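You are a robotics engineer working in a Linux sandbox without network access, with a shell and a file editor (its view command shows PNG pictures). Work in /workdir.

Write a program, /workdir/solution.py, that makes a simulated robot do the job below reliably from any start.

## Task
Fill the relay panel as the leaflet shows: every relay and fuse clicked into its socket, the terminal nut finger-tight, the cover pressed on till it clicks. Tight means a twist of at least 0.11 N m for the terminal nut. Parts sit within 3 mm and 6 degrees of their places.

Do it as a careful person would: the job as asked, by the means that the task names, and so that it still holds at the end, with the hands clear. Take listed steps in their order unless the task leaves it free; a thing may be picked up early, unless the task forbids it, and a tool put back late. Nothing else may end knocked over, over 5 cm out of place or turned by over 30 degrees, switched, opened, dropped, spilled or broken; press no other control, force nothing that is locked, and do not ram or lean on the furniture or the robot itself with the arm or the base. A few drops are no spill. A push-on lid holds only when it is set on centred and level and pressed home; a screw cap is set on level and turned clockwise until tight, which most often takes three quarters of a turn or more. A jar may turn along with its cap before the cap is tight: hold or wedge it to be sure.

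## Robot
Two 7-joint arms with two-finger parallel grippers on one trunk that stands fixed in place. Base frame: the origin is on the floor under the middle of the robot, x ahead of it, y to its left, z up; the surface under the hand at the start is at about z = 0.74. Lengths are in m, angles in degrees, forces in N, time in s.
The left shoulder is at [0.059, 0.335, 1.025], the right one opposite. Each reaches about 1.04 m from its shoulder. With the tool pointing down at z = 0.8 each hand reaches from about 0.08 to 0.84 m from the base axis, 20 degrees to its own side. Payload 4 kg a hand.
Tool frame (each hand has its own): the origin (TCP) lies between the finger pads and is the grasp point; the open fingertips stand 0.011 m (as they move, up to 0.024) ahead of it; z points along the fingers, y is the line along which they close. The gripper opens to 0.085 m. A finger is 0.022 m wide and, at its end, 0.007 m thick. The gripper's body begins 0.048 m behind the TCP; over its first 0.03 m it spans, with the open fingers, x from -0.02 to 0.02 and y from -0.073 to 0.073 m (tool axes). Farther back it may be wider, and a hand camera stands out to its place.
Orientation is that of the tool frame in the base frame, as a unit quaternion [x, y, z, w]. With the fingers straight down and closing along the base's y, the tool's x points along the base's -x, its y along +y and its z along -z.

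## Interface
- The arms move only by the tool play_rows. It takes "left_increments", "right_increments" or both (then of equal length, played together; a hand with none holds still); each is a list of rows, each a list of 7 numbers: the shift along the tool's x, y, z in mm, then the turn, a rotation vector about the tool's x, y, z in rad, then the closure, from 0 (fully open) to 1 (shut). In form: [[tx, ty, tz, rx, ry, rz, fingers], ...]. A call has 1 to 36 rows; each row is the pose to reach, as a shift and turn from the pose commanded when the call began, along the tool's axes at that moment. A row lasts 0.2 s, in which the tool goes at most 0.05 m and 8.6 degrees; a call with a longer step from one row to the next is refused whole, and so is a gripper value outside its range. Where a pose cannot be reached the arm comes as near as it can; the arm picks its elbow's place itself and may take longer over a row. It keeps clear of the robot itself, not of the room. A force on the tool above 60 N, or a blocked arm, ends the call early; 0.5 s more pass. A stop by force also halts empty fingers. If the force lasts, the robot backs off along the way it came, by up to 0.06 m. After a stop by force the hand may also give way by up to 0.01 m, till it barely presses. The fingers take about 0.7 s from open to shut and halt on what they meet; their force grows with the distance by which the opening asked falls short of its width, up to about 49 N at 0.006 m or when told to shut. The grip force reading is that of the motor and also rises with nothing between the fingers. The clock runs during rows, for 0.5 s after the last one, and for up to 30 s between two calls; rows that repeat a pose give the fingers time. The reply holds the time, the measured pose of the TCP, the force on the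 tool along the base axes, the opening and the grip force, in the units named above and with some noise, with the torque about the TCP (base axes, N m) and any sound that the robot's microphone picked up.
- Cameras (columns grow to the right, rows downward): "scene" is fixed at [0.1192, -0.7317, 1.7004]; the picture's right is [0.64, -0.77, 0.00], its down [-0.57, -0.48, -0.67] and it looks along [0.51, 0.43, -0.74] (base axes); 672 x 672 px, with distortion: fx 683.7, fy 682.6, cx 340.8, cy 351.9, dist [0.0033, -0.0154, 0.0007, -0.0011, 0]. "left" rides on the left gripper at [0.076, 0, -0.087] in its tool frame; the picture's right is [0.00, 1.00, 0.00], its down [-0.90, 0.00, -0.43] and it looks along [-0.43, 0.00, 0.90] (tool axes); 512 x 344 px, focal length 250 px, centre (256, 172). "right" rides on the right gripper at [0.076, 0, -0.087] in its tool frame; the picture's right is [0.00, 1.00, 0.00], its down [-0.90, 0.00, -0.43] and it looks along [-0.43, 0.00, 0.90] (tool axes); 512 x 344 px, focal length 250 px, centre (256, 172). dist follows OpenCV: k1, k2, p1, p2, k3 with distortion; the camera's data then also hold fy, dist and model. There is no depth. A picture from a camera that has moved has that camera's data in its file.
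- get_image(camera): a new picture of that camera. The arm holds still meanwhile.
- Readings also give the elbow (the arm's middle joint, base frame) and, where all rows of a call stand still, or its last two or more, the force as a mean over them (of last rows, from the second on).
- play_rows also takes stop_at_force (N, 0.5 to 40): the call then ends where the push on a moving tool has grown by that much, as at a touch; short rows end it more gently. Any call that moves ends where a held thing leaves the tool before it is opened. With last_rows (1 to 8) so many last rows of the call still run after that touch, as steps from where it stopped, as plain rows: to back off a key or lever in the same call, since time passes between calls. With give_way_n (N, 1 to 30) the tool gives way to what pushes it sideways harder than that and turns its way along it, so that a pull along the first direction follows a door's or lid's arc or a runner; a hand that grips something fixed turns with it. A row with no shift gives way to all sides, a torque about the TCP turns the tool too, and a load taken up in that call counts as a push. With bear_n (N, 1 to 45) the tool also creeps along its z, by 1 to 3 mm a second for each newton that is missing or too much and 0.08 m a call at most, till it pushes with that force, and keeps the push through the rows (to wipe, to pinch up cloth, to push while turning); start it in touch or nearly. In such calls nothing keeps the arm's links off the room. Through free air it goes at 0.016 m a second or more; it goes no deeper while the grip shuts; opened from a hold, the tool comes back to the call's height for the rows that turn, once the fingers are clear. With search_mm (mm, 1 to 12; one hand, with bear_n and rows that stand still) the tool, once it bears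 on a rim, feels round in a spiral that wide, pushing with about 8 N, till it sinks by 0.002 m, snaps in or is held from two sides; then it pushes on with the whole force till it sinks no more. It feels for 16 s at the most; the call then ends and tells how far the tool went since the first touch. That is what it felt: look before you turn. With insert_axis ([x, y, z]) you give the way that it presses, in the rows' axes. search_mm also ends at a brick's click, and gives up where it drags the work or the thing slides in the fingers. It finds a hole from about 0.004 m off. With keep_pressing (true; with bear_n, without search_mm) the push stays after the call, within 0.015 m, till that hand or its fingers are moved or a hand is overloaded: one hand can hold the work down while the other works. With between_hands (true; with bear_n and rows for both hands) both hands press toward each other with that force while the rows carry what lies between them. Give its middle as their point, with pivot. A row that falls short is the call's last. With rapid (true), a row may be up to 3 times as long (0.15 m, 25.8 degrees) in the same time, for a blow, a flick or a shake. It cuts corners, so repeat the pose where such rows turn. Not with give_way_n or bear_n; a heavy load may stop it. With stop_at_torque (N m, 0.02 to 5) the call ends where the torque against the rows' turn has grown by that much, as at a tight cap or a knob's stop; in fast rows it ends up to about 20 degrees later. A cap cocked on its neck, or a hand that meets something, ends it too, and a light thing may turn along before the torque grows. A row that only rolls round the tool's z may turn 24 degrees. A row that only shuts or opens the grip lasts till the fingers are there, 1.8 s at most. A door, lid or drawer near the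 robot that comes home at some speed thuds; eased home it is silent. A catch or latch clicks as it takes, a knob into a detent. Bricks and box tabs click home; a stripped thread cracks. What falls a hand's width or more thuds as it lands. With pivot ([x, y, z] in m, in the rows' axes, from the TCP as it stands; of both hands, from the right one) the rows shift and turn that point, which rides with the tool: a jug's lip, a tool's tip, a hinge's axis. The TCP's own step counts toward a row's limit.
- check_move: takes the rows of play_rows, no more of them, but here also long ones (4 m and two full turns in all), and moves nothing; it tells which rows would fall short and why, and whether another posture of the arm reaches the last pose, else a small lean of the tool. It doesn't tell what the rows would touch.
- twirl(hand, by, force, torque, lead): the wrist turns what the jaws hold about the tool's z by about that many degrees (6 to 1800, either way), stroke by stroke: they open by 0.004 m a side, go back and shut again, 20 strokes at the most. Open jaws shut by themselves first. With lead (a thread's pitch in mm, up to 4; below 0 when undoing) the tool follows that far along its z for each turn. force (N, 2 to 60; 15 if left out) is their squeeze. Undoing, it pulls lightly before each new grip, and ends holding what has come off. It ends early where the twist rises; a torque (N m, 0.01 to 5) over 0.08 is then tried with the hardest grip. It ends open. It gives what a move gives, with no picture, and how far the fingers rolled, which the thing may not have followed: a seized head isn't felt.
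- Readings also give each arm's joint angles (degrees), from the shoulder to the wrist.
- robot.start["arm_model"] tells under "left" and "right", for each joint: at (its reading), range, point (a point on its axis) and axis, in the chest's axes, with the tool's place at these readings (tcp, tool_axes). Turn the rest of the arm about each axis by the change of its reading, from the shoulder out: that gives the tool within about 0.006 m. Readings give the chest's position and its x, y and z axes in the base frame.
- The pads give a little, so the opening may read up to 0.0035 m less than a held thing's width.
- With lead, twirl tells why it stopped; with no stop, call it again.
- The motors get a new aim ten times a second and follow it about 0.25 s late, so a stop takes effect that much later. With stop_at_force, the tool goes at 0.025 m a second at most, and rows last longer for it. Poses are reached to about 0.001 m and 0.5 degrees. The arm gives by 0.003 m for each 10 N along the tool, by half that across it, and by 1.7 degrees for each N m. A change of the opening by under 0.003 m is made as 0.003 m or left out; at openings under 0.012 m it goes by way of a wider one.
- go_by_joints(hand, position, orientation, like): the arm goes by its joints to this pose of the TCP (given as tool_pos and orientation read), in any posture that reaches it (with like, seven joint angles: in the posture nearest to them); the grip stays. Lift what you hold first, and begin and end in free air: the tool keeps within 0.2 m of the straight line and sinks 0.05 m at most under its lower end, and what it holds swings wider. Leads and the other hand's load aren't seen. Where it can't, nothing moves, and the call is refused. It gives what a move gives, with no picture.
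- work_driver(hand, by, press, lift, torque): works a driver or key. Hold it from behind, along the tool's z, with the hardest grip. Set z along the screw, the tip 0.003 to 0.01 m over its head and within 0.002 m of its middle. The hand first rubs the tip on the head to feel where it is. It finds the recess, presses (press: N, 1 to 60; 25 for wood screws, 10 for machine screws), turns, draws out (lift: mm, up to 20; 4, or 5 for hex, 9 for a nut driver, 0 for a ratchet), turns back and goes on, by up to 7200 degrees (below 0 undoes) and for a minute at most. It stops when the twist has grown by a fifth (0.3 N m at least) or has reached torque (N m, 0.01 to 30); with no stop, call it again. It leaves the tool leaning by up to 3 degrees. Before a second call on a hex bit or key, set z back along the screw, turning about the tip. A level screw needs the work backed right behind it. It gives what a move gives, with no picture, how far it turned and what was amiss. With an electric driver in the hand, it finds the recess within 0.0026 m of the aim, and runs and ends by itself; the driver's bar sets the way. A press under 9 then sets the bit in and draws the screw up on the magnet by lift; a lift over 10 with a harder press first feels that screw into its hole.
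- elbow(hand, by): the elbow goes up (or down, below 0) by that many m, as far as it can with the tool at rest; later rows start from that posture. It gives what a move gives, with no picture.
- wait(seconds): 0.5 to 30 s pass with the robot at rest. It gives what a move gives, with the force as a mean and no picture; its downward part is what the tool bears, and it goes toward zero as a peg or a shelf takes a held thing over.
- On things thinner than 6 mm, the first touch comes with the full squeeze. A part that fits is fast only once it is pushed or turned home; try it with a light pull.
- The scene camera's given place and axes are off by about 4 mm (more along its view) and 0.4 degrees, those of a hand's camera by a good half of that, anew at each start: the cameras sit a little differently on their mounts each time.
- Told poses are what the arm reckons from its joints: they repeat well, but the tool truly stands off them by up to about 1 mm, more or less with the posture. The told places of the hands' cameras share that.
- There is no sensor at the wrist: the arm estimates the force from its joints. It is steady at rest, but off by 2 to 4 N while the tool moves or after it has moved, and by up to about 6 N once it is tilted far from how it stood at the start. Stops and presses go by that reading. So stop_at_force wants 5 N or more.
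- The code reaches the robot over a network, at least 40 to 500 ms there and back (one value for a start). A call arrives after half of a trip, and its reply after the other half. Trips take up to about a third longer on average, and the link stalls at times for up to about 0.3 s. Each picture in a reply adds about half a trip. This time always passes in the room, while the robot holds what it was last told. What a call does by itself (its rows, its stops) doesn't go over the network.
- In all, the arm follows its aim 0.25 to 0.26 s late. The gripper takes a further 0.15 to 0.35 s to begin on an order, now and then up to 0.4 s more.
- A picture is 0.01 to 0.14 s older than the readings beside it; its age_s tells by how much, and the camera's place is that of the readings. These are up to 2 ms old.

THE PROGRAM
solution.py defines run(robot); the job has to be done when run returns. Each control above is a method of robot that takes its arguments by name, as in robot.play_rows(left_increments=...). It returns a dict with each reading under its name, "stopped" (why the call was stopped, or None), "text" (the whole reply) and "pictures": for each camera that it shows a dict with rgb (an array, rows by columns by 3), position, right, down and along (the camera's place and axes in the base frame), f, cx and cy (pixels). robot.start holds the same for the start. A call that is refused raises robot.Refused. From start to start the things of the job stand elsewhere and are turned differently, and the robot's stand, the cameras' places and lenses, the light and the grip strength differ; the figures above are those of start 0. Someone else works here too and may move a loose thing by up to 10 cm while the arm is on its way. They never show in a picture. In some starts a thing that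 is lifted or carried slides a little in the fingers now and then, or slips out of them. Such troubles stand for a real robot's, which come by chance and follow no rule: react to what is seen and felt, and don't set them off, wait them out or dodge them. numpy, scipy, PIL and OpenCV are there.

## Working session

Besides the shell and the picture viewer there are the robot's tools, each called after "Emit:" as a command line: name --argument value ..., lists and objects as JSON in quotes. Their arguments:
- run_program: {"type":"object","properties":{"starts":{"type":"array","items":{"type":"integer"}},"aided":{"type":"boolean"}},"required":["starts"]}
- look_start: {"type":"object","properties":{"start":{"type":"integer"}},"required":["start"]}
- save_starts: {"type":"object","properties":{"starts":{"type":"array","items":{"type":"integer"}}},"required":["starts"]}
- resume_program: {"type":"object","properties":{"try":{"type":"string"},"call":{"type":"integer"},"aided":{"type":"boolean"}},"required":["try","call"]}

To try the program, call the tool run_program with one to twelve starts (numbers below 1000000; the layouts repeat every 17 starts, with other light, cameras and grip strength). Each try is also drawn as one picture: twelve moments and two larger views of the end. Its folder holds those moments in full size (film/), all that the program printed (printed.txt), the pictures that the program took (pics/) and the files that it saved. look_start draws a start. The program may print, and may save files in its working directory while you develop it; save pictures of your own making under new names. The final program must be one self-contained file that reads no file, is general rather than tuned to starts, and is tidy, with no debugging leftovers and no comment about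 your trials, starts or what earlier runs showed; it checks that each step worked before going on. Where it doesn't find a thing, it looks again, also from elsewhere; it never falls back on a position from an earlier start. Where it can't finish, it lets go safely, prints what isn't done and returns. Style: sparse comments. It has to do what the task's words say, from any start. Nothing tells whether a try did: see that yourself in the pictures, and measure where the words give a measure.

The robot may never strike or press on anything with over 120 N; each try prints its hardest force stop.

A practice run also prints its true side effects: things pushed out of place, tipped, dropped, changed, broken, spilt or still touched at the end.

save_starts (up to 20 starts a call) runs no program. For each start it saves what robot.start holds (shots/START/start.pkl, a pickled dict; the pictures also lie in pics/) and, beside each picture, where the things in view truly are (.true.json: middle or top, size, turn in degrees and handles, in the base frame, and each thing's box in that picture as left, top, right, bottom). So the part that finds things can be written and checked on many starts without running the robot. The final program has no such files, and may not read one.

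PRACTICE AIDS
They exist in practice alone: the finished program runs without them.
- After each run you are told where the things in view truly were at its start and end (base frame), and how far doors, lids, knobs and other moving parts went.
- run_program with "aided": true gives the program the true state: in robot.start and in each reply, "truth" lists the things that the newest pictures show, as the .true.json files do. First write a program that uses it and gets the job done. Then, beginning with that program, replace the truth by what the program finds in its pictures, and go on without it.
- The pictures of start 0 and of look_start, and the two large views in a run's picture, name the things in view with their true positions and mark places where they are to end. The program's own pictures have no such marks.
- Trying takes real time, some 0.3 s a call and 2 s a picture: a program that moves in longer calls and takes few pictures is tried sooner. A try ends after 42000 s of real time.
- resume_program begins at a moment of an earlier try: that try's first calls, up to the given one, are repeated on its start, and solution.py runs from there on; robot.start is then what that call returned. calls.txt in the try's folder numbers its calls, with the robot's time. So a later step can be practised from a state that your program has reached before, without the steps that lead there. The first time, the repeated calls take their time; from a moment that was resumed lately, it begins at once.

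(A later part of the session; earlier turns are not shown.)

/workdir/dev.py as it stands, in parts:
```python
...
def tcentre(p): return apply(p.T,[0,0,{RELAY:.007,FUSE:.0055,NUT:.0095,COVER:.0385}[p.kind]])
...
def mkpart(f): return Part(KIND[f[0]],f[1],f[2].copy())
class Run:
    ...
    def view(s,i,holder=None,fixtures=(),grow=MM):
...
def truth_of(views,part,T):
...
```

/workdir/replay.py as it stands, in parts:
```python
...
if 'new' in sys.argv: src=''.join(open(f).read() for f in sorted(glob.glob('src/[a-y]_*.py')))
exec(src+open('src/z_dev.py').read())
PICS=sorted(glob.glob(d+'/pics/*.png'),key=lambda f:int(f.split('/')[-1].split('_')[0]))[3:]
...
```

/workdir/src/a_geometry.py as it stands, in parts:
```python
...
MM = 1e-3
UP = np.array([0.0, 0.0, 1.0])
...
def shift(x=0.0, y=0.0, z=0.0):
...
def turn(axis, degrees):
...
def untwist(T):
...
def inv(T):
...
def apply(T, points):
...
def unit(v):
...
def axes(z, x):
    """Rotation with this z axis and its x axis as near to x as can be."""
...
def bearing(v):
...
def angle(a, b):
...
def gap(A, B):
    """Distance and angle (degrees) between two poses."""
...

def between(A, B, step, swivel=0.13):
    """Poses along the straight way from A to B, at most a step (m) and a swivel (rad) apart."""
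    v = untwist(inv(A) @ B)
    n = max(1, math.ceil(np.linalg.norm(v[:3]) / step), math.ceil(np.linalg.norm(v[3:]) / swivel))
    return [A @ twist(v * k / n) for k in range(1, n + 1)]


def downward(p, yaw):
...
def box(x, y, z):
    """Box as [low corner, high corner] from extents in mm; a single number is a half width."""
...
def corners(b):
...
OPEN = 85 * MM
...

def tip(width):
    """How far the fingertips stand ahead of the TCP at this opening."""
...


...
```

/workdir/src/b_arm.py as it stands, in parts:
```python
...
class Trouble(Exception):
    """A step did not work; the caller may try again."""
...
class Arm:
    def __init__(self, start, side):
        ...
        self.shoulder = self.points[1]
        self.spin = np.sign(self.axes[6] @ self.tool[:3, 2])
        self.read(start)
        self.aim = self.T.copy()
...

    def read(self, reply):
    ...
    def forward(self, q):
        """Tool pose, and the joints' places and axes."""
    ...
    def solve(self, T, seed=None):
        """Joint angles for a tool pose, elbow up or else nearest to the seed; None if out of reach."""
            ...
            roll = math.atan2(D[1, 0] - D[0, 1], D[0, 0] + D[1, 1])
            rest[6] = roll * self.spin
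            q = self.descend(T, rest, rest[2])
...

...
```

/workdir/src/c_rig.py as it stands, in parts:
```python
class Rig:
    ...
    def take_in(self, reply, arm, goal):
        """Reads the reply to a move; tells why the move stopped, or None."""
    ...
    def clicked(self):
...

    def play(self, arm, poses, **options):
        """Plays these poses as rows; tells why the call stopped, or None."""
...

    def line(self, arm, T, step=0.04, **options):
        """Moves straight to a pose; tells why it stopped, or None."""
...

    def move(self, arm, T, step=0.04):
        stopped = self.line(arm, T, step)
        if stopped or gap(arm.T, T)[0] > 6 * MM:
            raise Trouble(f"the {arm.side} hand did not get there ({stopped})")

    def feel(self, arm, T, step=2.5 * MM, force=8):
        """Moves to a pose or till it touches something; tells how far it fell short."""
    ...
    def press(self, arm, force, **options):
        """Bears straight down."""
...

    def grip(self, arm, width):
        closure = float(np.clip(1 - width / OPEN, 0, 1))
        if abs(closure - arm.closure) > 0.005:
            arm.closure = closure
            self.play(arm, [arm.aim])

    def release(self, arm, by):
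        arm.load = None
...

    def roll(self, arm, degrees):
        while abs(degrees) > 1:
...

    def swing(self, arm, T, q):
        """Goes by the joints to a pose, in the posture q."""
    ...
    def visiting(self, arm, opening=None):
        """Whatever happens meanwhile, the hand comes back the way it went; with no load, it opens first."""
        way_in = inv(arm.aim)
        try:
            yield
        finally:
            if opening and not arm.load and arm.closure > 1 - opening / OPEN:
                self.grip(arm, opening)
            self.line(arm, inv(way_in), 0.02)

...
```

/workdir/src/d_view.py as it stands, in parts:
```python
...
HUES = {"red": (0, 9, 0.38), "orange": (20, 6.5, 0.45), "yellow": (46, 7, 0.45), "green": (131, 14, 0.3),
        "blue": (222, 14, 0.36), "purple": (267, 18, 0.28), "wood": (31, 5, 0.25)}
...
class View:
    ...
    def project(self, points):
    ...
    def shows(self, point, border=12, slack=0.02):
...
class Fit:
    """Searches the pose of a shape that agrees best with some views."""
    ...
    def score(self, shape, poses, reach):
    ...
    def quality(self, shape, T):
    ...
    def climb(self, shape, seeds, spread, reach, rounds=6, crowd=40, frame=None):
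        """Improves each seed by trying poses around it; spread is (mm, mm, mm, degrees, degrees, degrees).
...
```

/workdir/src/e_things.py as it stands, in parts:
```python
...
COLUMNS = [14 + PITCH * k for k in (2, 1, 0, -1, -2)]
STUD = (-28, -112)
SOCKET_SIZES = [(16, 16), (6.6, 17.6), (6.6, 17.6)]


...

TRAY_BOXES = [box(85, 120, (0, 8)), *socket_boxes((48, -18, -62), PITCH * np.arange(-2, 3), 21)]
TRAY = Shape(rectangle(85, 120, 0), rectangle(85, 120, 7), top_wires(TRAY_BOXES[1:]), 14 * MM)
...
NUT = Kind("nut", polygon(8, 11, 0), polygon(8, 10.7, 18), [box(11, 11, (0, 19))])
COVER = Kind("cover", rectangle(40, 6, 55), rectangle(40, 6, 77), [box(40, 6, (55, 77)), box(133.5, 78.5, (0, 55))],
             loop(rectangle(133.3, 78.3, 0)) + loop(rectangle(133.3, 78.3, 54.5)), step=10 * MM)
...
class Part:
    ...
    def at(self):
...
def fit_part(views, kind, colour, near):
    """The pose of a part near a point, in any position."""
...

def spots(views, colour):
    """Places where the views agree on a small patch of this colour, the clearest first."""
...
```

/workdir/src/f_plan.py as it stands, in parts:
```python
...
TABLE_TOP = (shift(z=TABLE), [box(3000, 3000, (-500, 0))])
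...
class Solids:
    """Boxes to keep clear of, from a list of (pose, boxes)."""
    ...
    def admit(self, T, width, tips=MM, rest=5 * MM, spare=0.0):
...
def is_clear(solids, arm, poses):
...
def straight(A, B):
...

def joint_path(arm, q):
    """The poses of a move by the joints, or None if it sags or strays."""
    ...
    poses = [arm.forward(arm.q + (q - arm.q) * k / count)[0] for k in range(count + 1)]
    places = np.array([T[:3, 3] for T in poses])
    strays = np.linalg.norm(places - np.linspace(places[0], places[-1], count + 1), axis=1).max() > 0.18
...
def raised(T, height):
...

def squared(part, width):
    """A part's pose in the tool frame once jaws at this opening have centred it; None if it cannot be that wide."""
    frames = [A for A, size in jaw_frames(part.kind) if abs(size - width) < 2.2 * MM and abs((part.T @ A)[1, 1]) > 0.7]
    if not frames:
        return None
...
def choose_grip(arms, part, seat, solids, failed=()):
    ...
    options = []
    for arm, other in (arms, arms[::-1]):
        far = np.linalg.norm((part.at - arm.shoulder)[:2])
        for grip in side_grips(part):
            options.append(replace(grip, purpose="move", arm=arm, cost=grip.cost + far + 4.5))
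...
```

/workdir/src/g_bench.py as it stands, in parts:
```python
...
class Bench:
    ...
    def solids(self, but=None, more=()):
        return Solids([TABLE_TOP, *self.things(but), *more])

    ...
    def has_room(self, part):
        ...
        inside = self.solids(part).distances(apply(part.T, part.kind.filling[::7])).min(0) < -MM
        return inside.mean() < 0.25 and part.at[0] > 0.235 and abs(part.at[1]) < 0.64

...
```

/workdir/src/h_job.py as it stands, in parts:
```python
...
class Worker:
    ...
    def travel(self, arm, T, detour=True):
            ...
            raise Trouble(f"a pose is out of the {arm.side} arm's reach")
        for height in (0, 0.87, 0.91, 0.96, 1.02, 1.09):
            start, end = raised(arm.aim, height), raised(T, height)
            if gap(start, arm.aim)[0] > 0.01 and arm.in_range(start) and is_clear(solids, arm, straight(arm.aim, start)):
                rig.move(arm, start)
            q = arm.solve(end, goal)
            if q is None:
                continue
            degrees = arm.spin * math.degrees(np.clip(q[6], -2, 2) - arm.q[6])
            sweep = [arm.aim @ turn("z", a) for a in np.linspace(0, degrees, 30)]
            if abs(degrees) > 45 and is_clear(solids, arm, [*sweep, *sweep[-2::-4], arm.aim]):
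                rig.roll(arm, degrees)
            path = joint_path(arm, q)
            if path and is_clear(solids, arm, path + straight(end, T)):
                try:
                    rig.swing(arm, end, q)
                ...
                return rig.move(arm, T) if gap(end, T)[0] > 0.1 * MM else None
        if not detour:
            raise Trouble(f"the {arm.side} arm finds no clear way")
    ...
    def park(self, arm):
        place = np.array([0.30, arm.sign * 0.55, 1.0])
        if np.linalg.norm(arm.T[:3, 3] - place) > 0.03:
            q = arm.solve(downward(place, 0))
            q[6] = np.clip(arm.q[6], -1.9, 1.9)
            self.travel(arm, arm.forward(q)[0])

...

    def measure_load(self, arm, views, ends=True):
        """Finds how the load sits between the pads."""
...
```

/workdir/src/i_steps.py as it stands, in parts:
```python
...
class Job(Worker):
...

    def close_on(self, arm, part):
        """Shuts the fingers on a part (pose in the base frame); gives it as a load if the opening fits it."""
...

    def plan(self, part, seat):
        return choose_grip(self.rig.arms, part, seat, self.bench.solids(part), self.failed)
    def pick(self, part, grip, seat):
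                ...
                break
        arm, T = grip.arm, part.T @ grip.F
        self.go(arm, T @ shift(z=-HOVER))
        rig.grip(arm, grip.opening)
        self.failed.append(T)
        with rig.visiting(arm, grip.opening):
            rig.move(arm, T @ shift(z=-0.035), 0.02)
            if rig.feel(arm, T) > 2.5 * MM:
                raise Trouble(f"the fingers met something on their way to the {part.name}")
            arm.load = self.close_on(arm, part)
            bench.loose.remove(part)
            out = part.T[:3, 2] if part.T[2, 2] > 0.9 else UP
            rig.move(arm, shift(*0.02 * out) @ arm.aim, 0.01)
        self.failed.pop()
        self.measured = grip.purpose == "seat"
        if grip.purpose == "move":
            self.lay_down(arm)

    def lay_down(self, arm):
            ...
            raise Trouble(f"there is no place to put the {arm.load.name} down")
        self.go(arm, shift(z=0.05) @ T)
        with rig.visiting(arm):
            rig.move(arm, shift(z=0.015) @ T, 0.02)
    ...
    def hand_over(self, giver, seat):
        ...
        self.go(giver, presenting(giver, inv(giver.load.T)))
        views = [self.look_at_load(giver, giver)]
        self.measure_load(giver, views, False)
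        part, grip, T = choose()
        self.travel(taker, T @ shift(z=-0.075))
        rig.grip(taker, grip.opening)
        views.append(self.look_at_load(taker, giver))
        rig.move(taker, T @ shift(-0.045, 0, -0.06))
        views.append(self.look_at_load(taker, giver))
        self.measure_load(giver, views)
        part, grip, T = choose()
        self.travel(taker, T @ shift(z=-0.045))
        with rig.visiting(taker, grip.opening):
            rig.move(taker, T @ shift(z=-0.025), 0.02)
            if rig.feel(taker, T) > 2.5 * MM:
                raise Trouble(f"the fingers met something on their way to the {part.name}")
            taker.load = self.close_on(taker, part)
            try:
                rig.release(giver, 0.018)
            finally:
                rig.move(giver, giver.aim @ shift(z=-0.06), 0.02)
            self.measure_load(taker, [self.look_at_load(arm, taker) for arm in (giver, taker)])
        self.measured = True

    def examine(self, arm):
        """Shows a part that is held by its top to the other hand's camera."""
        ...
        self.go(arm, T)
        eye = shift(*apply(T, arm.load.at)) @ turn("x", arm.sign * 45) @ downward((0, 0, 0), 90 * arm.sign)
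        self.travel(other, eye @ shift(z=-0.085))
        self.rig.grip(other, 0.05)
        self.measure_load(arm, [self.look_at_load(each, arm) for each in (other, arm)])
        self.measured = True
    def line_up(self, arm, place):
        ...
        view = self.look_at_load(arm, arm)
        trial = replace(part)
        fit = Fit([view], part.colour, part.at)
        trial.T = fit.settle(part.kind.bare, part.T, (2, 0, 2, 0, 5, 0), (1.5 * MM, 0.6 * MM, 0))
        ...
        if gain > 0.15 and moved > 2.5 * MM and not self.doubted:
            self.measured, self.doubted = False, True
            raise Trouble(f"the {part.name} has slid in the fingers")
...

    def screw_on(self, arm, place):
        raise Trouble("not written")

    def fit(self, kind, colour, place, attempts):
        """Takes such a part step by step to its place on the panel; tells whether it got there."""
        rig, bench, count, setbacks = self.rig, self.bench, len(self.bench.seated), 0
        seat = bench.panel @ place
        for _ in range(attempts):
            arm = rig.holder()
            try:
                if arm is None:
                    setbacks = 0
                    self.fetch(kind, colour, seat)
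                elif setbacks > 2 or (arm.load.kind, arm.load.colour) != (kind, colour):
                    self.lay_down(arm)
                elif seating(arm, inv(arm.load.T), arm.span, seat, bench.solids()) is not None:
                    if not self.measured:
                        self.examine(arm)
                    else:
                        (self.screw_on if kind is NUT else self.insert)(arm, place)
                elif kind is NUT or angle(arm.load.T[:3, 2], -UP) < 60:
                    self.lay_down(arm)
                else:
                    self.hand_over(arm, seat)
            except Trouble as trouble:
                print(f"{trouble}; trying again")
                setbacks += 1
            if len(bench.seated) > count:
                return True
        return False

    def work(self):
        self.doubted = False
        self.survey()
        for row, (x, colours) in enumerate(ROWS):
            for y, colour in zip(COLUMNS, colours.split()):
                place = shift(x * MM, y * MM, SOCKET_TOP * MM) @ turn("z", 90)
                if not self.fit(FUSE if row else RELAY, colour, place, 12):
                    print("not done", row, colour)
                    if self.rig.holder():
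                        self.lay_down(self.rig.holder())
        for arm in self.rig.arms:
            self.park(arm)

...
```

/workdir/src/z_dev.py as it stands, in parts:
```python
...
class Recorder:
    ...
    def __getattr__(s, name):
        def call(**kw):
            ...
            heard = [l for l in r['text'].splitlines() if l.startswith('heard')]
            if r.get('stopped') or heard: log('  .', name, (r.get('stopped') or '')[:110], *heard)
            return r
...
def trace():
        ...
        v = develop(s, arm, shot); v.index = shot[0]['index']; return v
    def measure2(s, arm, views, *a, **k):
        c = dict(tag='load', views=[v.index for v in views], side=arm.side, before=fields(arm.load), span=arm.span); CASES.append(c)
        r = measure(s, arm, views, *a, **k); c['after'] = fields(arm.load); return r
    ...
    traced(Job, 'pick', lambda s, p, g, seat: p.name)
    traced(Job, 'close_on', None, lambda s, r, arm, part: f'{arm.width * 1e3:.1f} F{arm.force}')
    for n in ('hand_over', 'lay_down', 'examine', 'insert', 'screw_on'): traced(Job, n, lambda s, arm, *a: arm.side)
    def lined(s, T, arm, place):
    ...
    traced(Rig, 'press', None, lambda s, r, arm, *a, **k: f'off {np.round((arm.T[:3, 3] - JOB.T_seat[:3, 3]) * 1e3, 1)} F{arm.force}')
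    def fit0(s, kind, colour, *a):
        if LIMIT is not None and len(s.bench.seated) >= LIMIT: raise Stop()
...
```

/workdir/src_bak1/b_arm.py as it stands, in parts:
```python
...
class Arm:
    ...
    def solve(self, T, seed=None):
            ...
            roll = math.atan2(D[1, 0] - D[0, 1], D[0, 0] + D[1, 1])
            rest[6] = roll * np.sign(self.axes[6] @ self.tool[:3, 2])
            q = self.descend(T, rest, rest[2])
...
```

View /workdir/v/a.png

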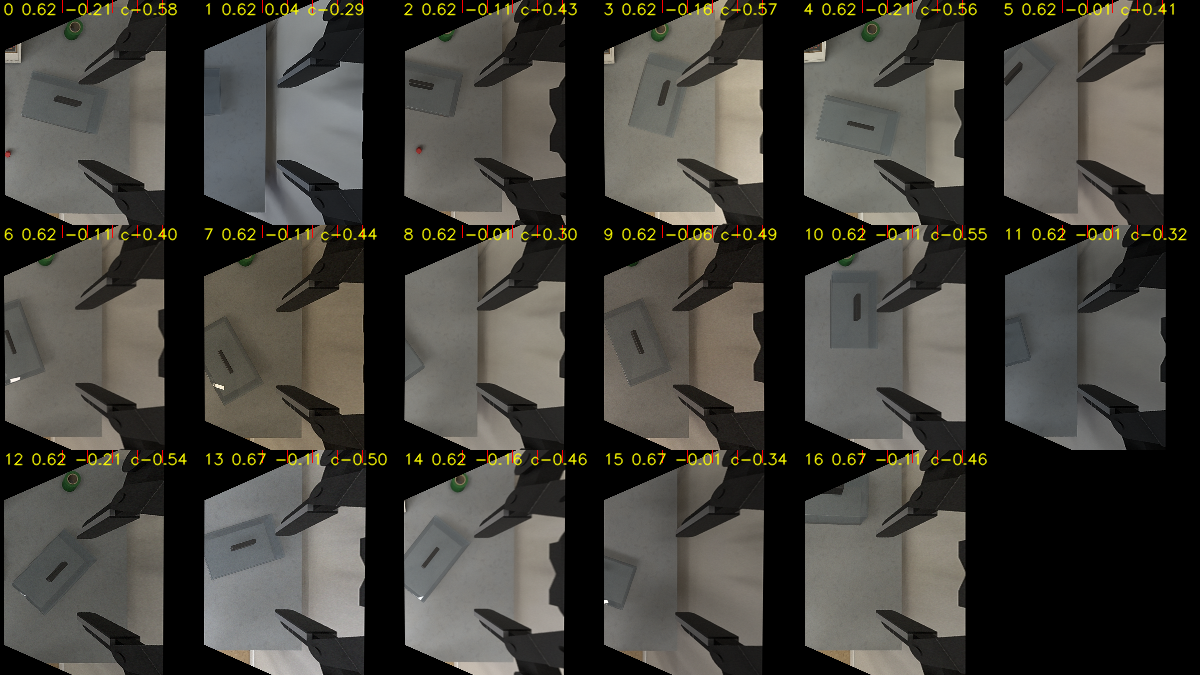

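```bash
cd /workdir
cat > t.py <<'E'
from dev import *
for s in range(17):
    b=load(f'data/bench{s}.pkl'); st=load(f'shots/{s}/start.pkl'); arm=Arm(st,'right'); C=b['cover']; best=None
    for pitch,skew,flip in sorted(itertools.product(range(-40,41,5),range(-30,31,2),(0,180)),key=lambda o:(abs(o[1]),abs(o[0]))):
        T=C@shift(z=.066)@turn('z',flip)@turn('y',pitch)@turn('x',skew)@DOWN@shift(z=-.016)
        if arm.solve(T) is not None and arm.solve(shift(z=.04)@T) is not None: best=pitch,skew; break
    nut=[p[2][:2,3] for p in b['parts'] if p[0]=='nut'][0]
    print(s,C[:2,3],round(bearing(C[:3,0])),best,'panel',b['panel'][:2,3],'leaf',b['leaflet'][:2,3],round(bearing(b['leaflet'][:3,0])),'nut',nut)
E
python t.py; sed -n 83,96p runs/008_start0/calls.txt | tr '\n' ';'
```

```text
0 [ 0.63  -0.576] 76 (0, 0) panel [ 0.621 -0.211] leaf [ 0.801 -0.219] 0 nut [ 0.44 -0.38]
1 [ 0.666 -0.292] 92 (0, 0) panel [0.62 0.04] leaf [0.807 0.021] 0 nut [ 0.463 -0.128]
2 [ 0.684 -0.43 ] 78 (0, 0) panel [ 0.62 -0.11] leaf [ 0.811 -0.078] 0 nut [ 0.45  -0.423]
3 [ 0.657 -0.568] 164 (0, 0) panel [ 0.62  -0.161] leaf [ 0.794 -0.194] 2 nut [ 0.468 -0.245]
4 [ 0.552 -0.559] 77 (0, 0) panel [ 0.62  -0.209] leaf [ 0.796 -0.242] 4 nut [ 0.462 -0.163]
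5 [ 0.713 -0.406] 137 (0, 0) panel [ 0.62  -0.009] leaf [ 0.802 -0.007] -3 nut [ 0.456 -0.091]
6 [ 0.577 -0.397] 20 (0, 0) panel [ 0.619 -0.11 ] leaf [ 0.798 -0.084] 0 nut [ 0.511 -0.214]
7 [ 0.517 -0.445] 30 (0, 0) panel [ 0.62 -0.11] leaf [ 0.798 -0.101] 0 nut [ 0.744 -0.26 ]
8 [ 0.554 -0.303] 36 (0, 0) panel [ 0.619 -0.01 ] leaf [ 0.803 -0.001] 0 nut [ 0.48  -0.035]
9 [ 0.579 -0.487] 22 (0, 0) panel [ 0.62 -0.06] leaf [ 0.796 -0.086] 3 nut [ 0.735 -0.213]
10 [ 0.692 -0.546] 0 (0, 0) panel [ 0.62 -0.11] leaf [ 0.816 -0.11 ] 0 nut [ 0.498 -0.308]
11 [ 0.559 -0.316] 105 (0, 0) panel [ 0.619 -0.009] leaf [ 0.798 -0.069] -2 nut [0.484 0.109]
12 [ 0.568 -0.544] 137 (0, 0) panel [ 0.62  -0.209] leaf [ 0.79  -0.122] 0 nut [ 0.493 -0.325]
13 [ 0.649 -0.502] 108 (0, 0) panel [ 0.67 -0.11] leaf [ 0.844 -0.071] 5 nut [ 0.44  -0.158]
14 [ 0.61  -0.459] 142 (0, 0) panel [ 0.62 -0.16] leaf [ 0.797 -0.16 ] 3 nut [ 0.386 -0.13 ]
15 [ 0.552 -0.335] 71 (0, 0) panel [ 0.671 -0.009] leaf [ 0.846 -0.036] -2 nut [ 0.719 -0.285]
16 [ 0.835 -0.462] 88 (-10, 12) panel [ 0.668 -0.11 ] leaf [ 0.841 -0.082] -1 nut [ 0.593 -0.29 ]
83 143.5 s play_rows;84 146.6 s play_rows;85 147.5 s play_rows;86 148.7 s play_rows;87 149.8 s play_rows;88 151.2 s play_rows;89 152.2 s play_rows;90 153.3 s play_rows;91 154.7 s play_rows;92 160.1 s go_by_joints;93 161.5 s play_rows;94 167.3 s go_by_joints;95 167.4 s get_image;96 170.4 s play_rows;
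```

```bash
cd /workdir && python - <<'E'
import re
def sub(f,a,b):
    s=open(f).read(); assert s.count(a)==1,(f,a,s.count(a)); open(f,'w').write(s.replace(a,b))
def cut(f,a,b,new):
    s=open(f).read(); i=s.index(a); j=s.index(b,i) if b else len(s); open(f,'w').write(s[:i]+new+s[j:])
f='src/c_rig.py'
cut(f,'    def roll(','    def swing(','')
cut(f,'    def play(','    def line(','''    def play(self, arm, poses, closures=None, **options):
        """Plays these poses as rows; tells why the call stopped, or None."""
        closures = closures or [arm.closure] * len(poses)
        steps = [untwist(inv(arm.aim) @ T) for T in poses]
        rows = [[*(v[:3] / MM).tolist(), *v[3:].tolist(), closure] for v, closure in zip(steps, closures)]
        reply = self.call("play_rows", **{arm.side + "_increments": rows}, **options)
        arm.closure = closures[-1]
        return self.take_in(reply, arm, None if "bear_n" in options else poses[-1])

''')
cut(f,'    def grip(','    def release(','''    def grip(self, arm, width):
        if abs(closure_for(width) - arm.closure) > 0.005:
            self.play(arm, [arm.aim], [closure_for(width)])

''')
sub(f,'''        way_in = inv(arm.aim)
''','''        outside = arm.aim.copy()
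''')
sub(f,'arm.closure > 1 - opening / OPEN','arm.closure > closure_for(opening)')
sub(f,'inv(way_in)','outside')
f='src/a_geometry.py'
sub(f,'def tip(width):','''def closure_for(width):
    return float(np.clip(1 - width / OPEN, 0, 1))


def tip(width):''')
sub(f,'''def between(A, B, step, swivel=0.13):
    """Poses along the straight way from A to B, at most a step (m) and a swivel (rad) apart."""''','''def between(A, B, step):
    """Poses along the straight way from A to B, at most a step and 7.5 degrees apart."""''')
sub(f,'/ swivel','/ 0.13')
f='src/b_arm.py'
sub(f,'''        self.spin = np.sign(self.axes[6] @ self.tool[:3, 2])
''','')
sub(f,'roll * self.spin','roll * np.sign(self.axes[6] @ self.tool[:3, 2])')
f='src/e_things.py'
sub(f,'''TRAY_BOXES = [''','''WALLS = [box((380, 900), 2000, (0, 2000)), box(2000, (-1200, -670), (0, 2000))]

TRAY_BOXES = [''')
sub(f,'''def spots(views''','''def fit_load(views, part, spread, turnable=True):
    """How a part sits between the pads, from views placed in the tool's frame, and how well that shows.

    The spread (mm along the tool's x and z, degrees about its y) tells how far it is likely to be off."""
    kind = part.kind

    def prior(poses):
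        off = (poses[:, :3, :3] @ kind.middle + poses[:, :3, 3] - part.at) / MM
        turned = np.degrees(np.arcsin(np.minimum(1, np.abs(poses[:, 0, :3] @ part.T[2, :3]))))
        return 0.025 * np.log1p((off[:, 0] / spread[0]) ** 2 + (off[:, 2] / spread[1]) ** 2 + (turned / spread[2]) ** 2)

    fit = Fit(views, part.colour if part.colour in HUES else None, part.at, prior)
    about = shift(*part.at)
    steps = np.arange(-8, 9, 2) * MM
    seeds = np.array([about @ shift(x, 0, z) @ turn("y", a) @ inv(about) @ part.T
                      for x, z, a in itertools.product(steps, steps, range(-24, 25, 6))])
    seeds = np.r_[[part.T], seeds[np.argsort(-fit.score(kind.bare, seeds, MM))[:7]]]
    seeds, _ = fit.climb(kind.bare, seeds, (1, 0.3, 1, 0.3, 3, 0.3), 0.5 * MM, 5, 30)
    T = seeds[0]
    if turnable:
        fit.prior = None
        poses, scores = fit.climb(kind.whole, [T @ way for way in kind.turns], np.zeros(6), 0.5 * MM, 0)
        same = np.abs(np.sum(poses[:, :3, 0] * T[:3, 0], 1)) + np.sum(poses[:, :3, 2] * T[:3, 2], 1) > 1.9
        T = poses[np.argmax(scores + 0.01 * same)]
    return T, fit.quality(kind.bare, T)


def spots(views''')
f='src/f_plan.py'
cut(f,'def joint_path(','    places =','''def joint_path(arm, start, end):
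    """The poses of a move by the joints, or None if it sags or strays."""
    count = max(2, math.ceil(np.abs(end - start).max() / 0.05))
    poses = [arm.forward(q)[0] for q in np.linspace(start, end, count + 1)]
''')
sub(f,'''def squared(part, width):
    """A part's pose in the tool frame once jaws at this opening have centred it; None if it cannot be that wide."""
    frames = [A for A, size in jaw_frames(part.kind) if abs(size - width) < 2.2 * MM and abs((part.T @ A)[1, 1]) > 0.7]
''','''def squared(part, width, slack=0.0):
    """A part's pose in the tool frame once jaws at this opening have centred it; None if it cannot be that wide."""
    frames = [A for A, size in jaw_frames(part.kind)
              if -2.5 * MM < width - size < 2 * MM + slack and abs((part.T @ A)[1, 1]) > 0.7]
''')
sub(f,'''    for arm, other in (arms, arms[::-1]):
        far = np.linalg.norm((part.at - arm.shoulder)[:2])
''','''    for arm, other in (arms, arms[::-1]):
        far = np.linalg.norm((part.at - arm.shoulder)[:2]) + 30 * max(0.0, -arm.sign * part.at[1] - 0.2)
''')
f='src/g_bench.py'
sub(f,'''        return Solids([TABLE_TOP, *self.things(but), *more])''','''        walls = [] if self.panel is None else [(shift(*self.panel[:3, 3]), WALLS)]
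        return Solids([TABLE_TOP, *walls, *self.things(but), *more])''')
sub(f,'abs(part.at[1]) < 0.64','abs(part.at[1] - self.panel[1, 3]) < 0.64')
f='src/h_job.py'
cut(f,'''        for height in (0, 0.87''','        if not detour','''        for height in (0, 0.87, 0.91, 0.96, 1.02, 1.09):
            start, end = raised(arm.aim, height), raised(T, height)
            q0, q1 = arm.solve(start, arm.q) if height else arm.q, arm.solve(end, goal)
            path = q0 is not None and q1 is not None and joint_path(arm, q0, q1)
            if path and is_clear(solids, arm, straight(arm.aim, start) + path + straight(end, T)):
                self.note(height=height) if height > 0.9 else None  # dev
                rig.move(arm, start)
                try:
                    rig.swing(arm, end, q1)
                except Refusal:
                    continue
                return rig.move(arm, T)
        self.note(detour=np.round(T[:3, 3], 2))  # dev
''')
sub(f,'np.array([0.30, arm.sign * 0.55, 1.0])','np.array([0.29, arm.sign * 0.48, 1.02])')
sub(f,'''            q[6] = np.clip(arm.q[6], -1.9, 1.9)
''','''            q[6] = np.clip(0, arm.q[6] - 1, arm.q[6] + 1)
''')
cut(f,'    def measure_load(',None,'''    def measure_load(self, arm, views, spread):
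        part = arm.load
        T, part.quality = fit_load(views, part, spread)
        T = squared(replace(part, T=T), arm.span)
        part.T = part.T if T is None else T
''')
sub('src/c_rig.py','''        stopped = self.line(arm, T, step)
        if stopped''','''        if np.less(gap(arm.aim, T), (0.2 * MM, 0.1)).all():
            return
        stopped = self.line(arm, T, step)
        if stopped''')
f='src/i_steps.py'
cut(f,'    def close_on(','    def plan(','''    def close_on(self, arm, part, slack=0.0):
        """Shuts the fingers on a part, and takes it as the load if the opening fits it."""
        self.rig.grip(arm, 0)
        load = replace(part, T=inv(arm.T) @ part.T)
        load.T = squared(load, arm.width, slack)
        if load.T is None:
            raise Trouble(f"the fingers did not get the {part.name} (opening {arm.width / MM:.0f} mm)")
        arm.load, arm.span = load, arm.width - slack / 2

    def reach_for(self, arm, T, name):
        self.rig.move(arm, T @ shift(z=-0.03), 0.02)
        if self.rig.feel(arm, T) > 2.5 * MM:
            raise Trouble(f"the fingers met something on their way to the {name}")

''')
cut(f,'''        arm, T = grip.arm, part.T @ grip.F
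''','''        if grip.purpose == "move"''','''        arm, T = grip.arm, part.T @ grip.F
        self.go(arm, T @ shift(z=-HOVER))
        rig.grip(arm, grip.opening)
        try:
            with rig.visiting(arm, grip.opening):
                self.reach_for(arm, T, part.name)
                self.close_on(arm, part)
                bench.loose.remove(part)
                rig.move(arm, shift(*0.02 * (part.T[:3, 2] if part.T[2, 2] > 0.9 else UP)) @ arm.aim, 0.01)
        except Trouble:
            self.failed.append(T)
            rig.lost_at = part.at
            bench.update(self.look_around(arm, T @ shift(z=-HOVER - 0.03), part.at, grip.opening), part.at)
            raise
        self.measured = grip.purpose == "seat"
''')
cut(f,'''        views = [self.look_at_load(giver, giver)]
''','    def examine(','''        views = [self.look_at_load(giver, giver)]
        part, grip, T = choose()
        self.travel(taker, T @ shift(-0.045, 0, -0.07))
        rig.grip(taker, grip.opening)
        views.append(self.look_at_load(taker, giver))
        self.travel(taker, T @ shift(0.02, 0, -0.055))
        views.append(self.look_at_load(taker, giver))
        self.measure_load(giver, views, (1, 1, 2.5))
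        part, grip, T = choose()
        self.travel(taker, T @ shift(z=-0.045))
        with rig.visiting(taker, grip.opening):
            self.reach_for(taker, T, part.name)
            self.close_on(taker, part, 4 * MM)
            try:
                rig.release(giver, 0.018)
            finally:
                rig.move(giver, giver.aim @ shift(z=-0.06), 0.02)
            taker.span = taker.width
            self.measure_load(taker, [self.look_at_load(arm, taker) for arm in (giver, taker)], (1, 2, 1.5))
        self.measured = True

''')
sub(f,'downward((0, 0, 0), 90 * arm.sign)','downward((0, 0, 0), -90 * arm.sign)')
sub(f,'self.measure_load(arm, [self.look_at_load(each, arm) for each in (other, arm)])','self.measure_load(arm, [self.look_at_load(each, arm) for each in (other, arm)], (3, 3, 6))')
cut(f,'''        trial = replace(part)
''','''            self.measured, self.doubted = False, True''','''        pixels = [view.project(apply(A, corners(part.kind.body)))[0] for A in (part.T, fit_load([view], part, (1, 1, 2), False)[0])]
        moved = np.linalg.norm(pixels[1] - pixels[0], axis=1).mean()
        self.note(moved=moved)  # dev
        if moved > 4.5 and not self.doubted and part.kind is not COVER:
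''')
cut(f,'    def screw_on(','    def fit(','''    def screw_on(self, arm, place):
        """Sets the nut on its stud and turns it tight, in short strokes since fuses stand next to it."""
        rig, part = self.rig, arm.load
        T = self.line_up(arm, place)
        self.measured = False
        with rig.visiting(arm):
            rig.move(arm, shift(z=0.025) @ T, 0.02)
            rig.move(arm, shift(z=0.014) @ T, 5 * MM)
            height = rig.feel(arm, T, MM, 6)
            if not 4 * MM < height < 12 * MM:
                raise Trouble("the nut did not meet its stud")
            start, arm.load = arm.aim.copy(), None
            loose, tight = closure_for(arm.span + 5 * MM), closure_for(arm.span - 2 * MM)
            for stroke in range(70):
                A = start @ shift(z=min(stroke * LEAD / 8, height))
                if stroke:
                    rig.play(arm, [arm.aim, A @ turn("z", 22.5), A, A], [loose, loose, loose, tight])
                stopped = rig.play(arm, [A @ turn("z", a) for a in (7.5, 15, 22.5, 30, 37.5, 45)], stop_at_torque=0.2)
                self.note(stroke=stroke, w=arm.width, z=arm.T[2, 3] - T[2, 3], r=REC.log[-1][2][arm.side + "_wrist_torque"], f=REC.log[-1][2][arm.side + "_grasp_force"], F=arm.force, q=np.degrees(arm.q).round())  # dev
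                if stroke % 8 == 0: self.look(arm); log([t for t in REC.last or [] if "nut" in t["name"]])  # dev
                if stopped and stroke > 30:
                    break
            rig.release(arm, 5 * MM)
            self.bench.seated.append(replace(part, T=self.bench.panel @ place))
            rig.move(arm, shift(z=0.03) @ arm.aim, 0.015)

    def fetch_cover(self, seat):
        """Takes the cover by its handle; from too far away it is first drawn nearer."""
        rig, bench = self.rig, self.bench
        if bench.cover is None:
            return self.survey()
        for looked in (False, True):
            cover = bench.cover
            grip = cover_grip(rig.arms, cover, seat, bench.solids())
            if grip is None:
                bench.cover = None
                raise Trouble("the cover's handle is out of reach")
            arm, T = grip.arm, cover.T @ grip.F
            if not looked:
                views = self.look_around(arm, T @ shift(z=-0.1), cover.at, grip.opening, cover)
                bench.cover = fit_part(views, COVER, "black", cover.at)
                if not convincing(bench.cover):
                    bench.find_cover(views)
                    raise Trouble("the cover is not where it was seen")
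        self.go(arm, T @ shift(z=-0.05))
        rig.grip(arm, grip.opening)
        with rig.visiting(arm, grip.opening):
            self.reach_for(arm, T, "cover")
            if grip.purpose == "seat":
                self.close_on(arm, cover)
                bench.cover, self.measured = None, True
            else:
                pull = shift(*0.08 * unit((STATION - cover.at) * (1, 0.2, 0)))
                rig.grip(arm, 0.02)
                rig.feel(arm, pull @ T, 5 * MM, 12)
                cover.T = arm.T @ inv(grip.F)
            rig.move(arm, shift(z=0.04) @ arm.aim, 0.01)

    def press_on(self, arm, place):
        """Sets the cover on the panel and presses it home."""
        rig, part = self.rig, arm.load
        T = self.line_up(arm, place)
        rig.sounds = ""
        with rig.visiting(arm):
            rig.move(arm, shift(z=0.03) @ T, 0.01)
            if rig.feel(arm, T, 1.5 * MM, 6) > 0.012:
                raise Trouble("the cover met something over the panel")
            rig.press(arm, 45, search_mm=4)
            if not rig.clicked():
                raise Trouble("the cover did not click on")
            self.bench.seated.append(replace(part, T=self.bench.panel @ place))
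            rig.release(arm, 0.03)

''')
sub(f,'''        self.go(arm, shift(z=0.05) @ T)
        view =''','''        self.go(arm, shift(z=0.065 if part.kind is COVER else 0.05) @ T)
        view =''')
sub(f,'''                    self.fetch(kind, colour, seat)
''','''                    self.fetch_cover(seat) if kind is COVER else self.fetch(kind, colour, seat)
''')
sub(f,'(self.screw_on if kind is NUT else self.insert)(arm, place)','{NUT: self.screw_on, COVER: self.press_on}.get(kind, self.insert)(arm, place)')
sub(f,'''        for arm in self.rig.arms:
            self.park(arm)''','''        if self.fit(NUT, "red", shift(*np.multiply(STUD, MM), 44 * MM) @ turn("z", 112.5), 12):
            self.fit(COVER, "black", shift(z=22 * MM) @ turn("z", 90), 12)
        for arm in self.rig.arms:
            self.park(arm)''')
sub('src/e_things.py','STUD = (-28, -112)\n','STUD = (-28, -112)\nLEAD = 1.25 * MM\n')
open('src/f_plan.py','a').write('''

def cover_grip(arms, cover, seat, solids):
    """A grip on the cover's handle: straight, to seat it, or else askew, to move it nearer. None if there is none."""
    width = 12 * MM
    for skew, pitch in sorted(itertools.product(range(-30, 31, 6), range(-30, 31, 6)), key=lambda a: 6 * abs(a[0]) + abs(a[1])):
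        options = []
        for arm, flip in itertools.product(arms, (0, 180)):
            height = 57 * MM + 0.011 * abs(math.sin(math.radians(pitch))) + 0.026 * abs(math.sin(math.radians(skew)))
            F = shift(z=height) @ turn("z", flip) @ turn("y", pitch) @ turn("x", skew) @ DOWN @ shift(z=-tip(width))
            T = cover.T @ F
            q = arm.solve(T)
            if q is None or abs(q[6]) > 2.85 or arm.solve(T @ shift(z=-0.1), q) is None or not solids.admit(T, 0.04, 0.0):
                continue
            seats = not skew and seating(arm, F, width, seat, solids) is not None
            cost = 10 * (not seats) + 3 * np.linalg.norm(cover.at - arm.shoulder) + 0.2 * abs(q[6])
            options.append(Grip(F, width, "seat" if seats else "move", cost, 0.04, arm))
        if options:
            return min(options, key=lambda grip: grip.cost)
    return None
''')
f='src/z_dev.py'
sub(f,"def measure2(s, arm, views, *a, **k):\n        c = dict(tag='load',","def measure2(s, arm, views, *a, **k):\n        c = dict(tag='load', spread=a[0],")
sub(f,"traced(Job, 'close_on', None, lambda s, r, arm, part:","traced(Job, 'close_on', None, lambda s, r, arm, *a:")
sub(f,"'insert', 'screw_on'):","'insert', 'screw_on', 'press_on'):")
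sub(f,"""    def fit0(""","""    traced(Job, 'fetch_cover', lambda s, seat: s.bench.cover and versus(s.bench.cover), lambda s, r, seat: s.bench.cover and versus(s.bench.cover))
    def fit0(""")
sub(f,"""            if r.get('stopped') or heard: log('  .', name, (r.get('stopped') or '')[:110], *heard)""","""            why = (r.get('stopped') or '')
            if (why and 'as much as was asked' not in why and 'it sank' not in why) or heard: log('  .', name, '' if 'it sank' in why else why[:110], *heard)""")
E
cat > t.py <<'E'
from dev import *
for name in ('008_start0','008_start1','008_start2'):
    R=Run(name)
    for c in [c for c in R.cases if c['tag']!='update']:
        p=mkpart(c['before']); V=[R.view(i,c['side']) for i in c['views']]; H=V[-1].hands[c['side']][0]
        if c['tag']=='load' and len(V)==1: first=p; continue
        if len(V)==3: p=first
        t0=time.time(); T,q=fit_load(V,p,(1,1,2.5) if len(V)!=2 else (1,2,1.5),c['tag']=='load'); t=truth_of(V,p,H@T)
        f=lambda T:'%s %5.1f'%((tcentre(replace(p,T=H@T))-t['centre']).round(4)*1e3,angle((H@T)[:3,2],UP)-t['tilt'])
        print(name[-1],c['tag'],c['views'],p.name,'|',f(p.T),'->',f(T),'q%.2f'%q,'turn%.0f'%gap(p.T,T)[1],'%.1fs'%(time.time()-t0))
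E
python t.py
```

```text
0 load [95, 99, 101] grey relay | [ 0.2 -0.9 -0.8]  -1.2 -> [ 1.  -2.6 -0. ]   0.9 q0.26 turn2 0.0s
0 load [110, 112, 114] grey relay | [1.  4.2 2.7]  18.9 -> [0.8 3.9 2.9]  20.2 q0.17 turn1 0.1s
0 load [121, 122] grey relay | [ 0.3 -2.5  3.5]   2.3 -> [0.4 0.1 0.7]   1.8 q0.38 turn0 0.0s
0 hover [127] grey relay | [ 0.8 -0.4  0.5]  -3.9 -> [ 1.6 -0.1  0.2]  -2.4 q0.21 turn2 0.0s
0 load [152, 156, 158] black relay | [ 0.2 -0.5 -0.5]  -0.9 -> [ 0.5 -0.5 -2.4]  -3.1 q0.31 turn2 0.1s
0 load [165, 166] black relay | [ 0.2 -0.9  2.3]   4.5 -> [-0.   1.2  1.3]   4.1 q0.33 turn1 0.0s
0 load [180, 181] black relay | [0.6 0.3 1.3]   4.1 -> [-0.1  1.2  0. ]   3.8 q0.38 turn90 0.0s
0 hover [186] black relay | [-0.2 -0.9 -1.1]  -3.8 -> [-0.1 -1.5 -1.2]  -3.4 q0.12 turn0 0.0s
0 load [196, 197] black relay | [-0.3  1.6 -1.4]   0.9 -> [-0.3  1.  -1.2]   0.9 q0.45 turn0 0.0s
0 hover [203] black relay | [-0.1  0.3 -0.7]  -1.8 -> [-1.2 -0.6 -3.7]   4.2 q0.31 turn6 0.0s
1 load [87, 90, 92] grey relay | [ 0.7  0.3 -1.6]  -0.0 -> [0.3 0.4 0.3]   3.4 q0.35 turn4 0.1s
1 load [99, 100] grey relay | [-0.3  0.2  1.2]   3.7 -> [-0.3 10.3  7.1]  66.3 q0.10 turn180 0.0s
1 hover [104] grey relay | [-0.3 -0.1 -0.2]  -4.0 -> [-0.3 -0.8 -1.4]  -1.5 q0.38 turn3 0.0s
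1 load [127, 131, 133] black relay | [-0.3 -0.2 -0.3]  -0.9 -> [ 0.4 -0.5 -0.4]   1.9 q0.41 turn3 0.1s
1 load [140, 141] black relay | [-0.2 -0.2  0.9]   2.8 -> [ 0.  -0.1 -0.3]   2.8 q0.32 turn1 0.0s
1 load [175, 179, 181] black relay | [-0.   1.3 -1.3]   0.2 -> [-0.4  1.8 -1.5]  -4.4 q0.38 turn5 0.1s
1 load [188, 189] black relay | [-0.   0.6 -0.6]  -4.1 -> [-0.1  0.3 -0.8]  -4.0 q0.28 turn1 0.0s
1 hover [193] black relay | [ 1.   0.5 -0.3]  -3.9 -> [-0.1  1.3 -0.6]  -3.6 q0.20 turn0 0.0s
2 load [73, 77, 79] grey relay | [-0.3  0.7  0.2]  -0.0 -> [0.2 1.1 0.2]   0.5 q0.28 turn0 0.1s
2 load [90, 91] grey relay | [-0.3 -0.4  0.4]   2.4 -> [-0.4  8.1  0.3]  -2.5 q0.16 turn180 0.0s
2 load [103, 104] grey relay | [ 0.6  0.3 -0.3]  -2.0 -> [ 0.3  8.7 -1.1]  -2.2 q0.24 turn90 0.0s
2 hover [108] grey relay | [1.  0.9 0.3]  -2.0 -> [ 1.   1.6 -0.6]   1.7 q0.23 turn4 0.0s
2 load [141, 145, 147] black relay | [ 0.7 -0.1 -0.1]  -0.7 -> [ 0.4 -0.2 -0.2]  -1.1 q0.38 turn1 0.1s
2 load [154, 155] black relay | [ 0.6 -0.8  0.8]  -0.6 -> [ 0.5 -0.6 -0.1]  -0.3 q0.43 turn0 0.0s
2 hover [161] black relay | [-0.4  0.8 -0.2]  -1.8 -> [-0.7  0.2 -1.1]   4.3 q0.28 turn6 0.0s
```

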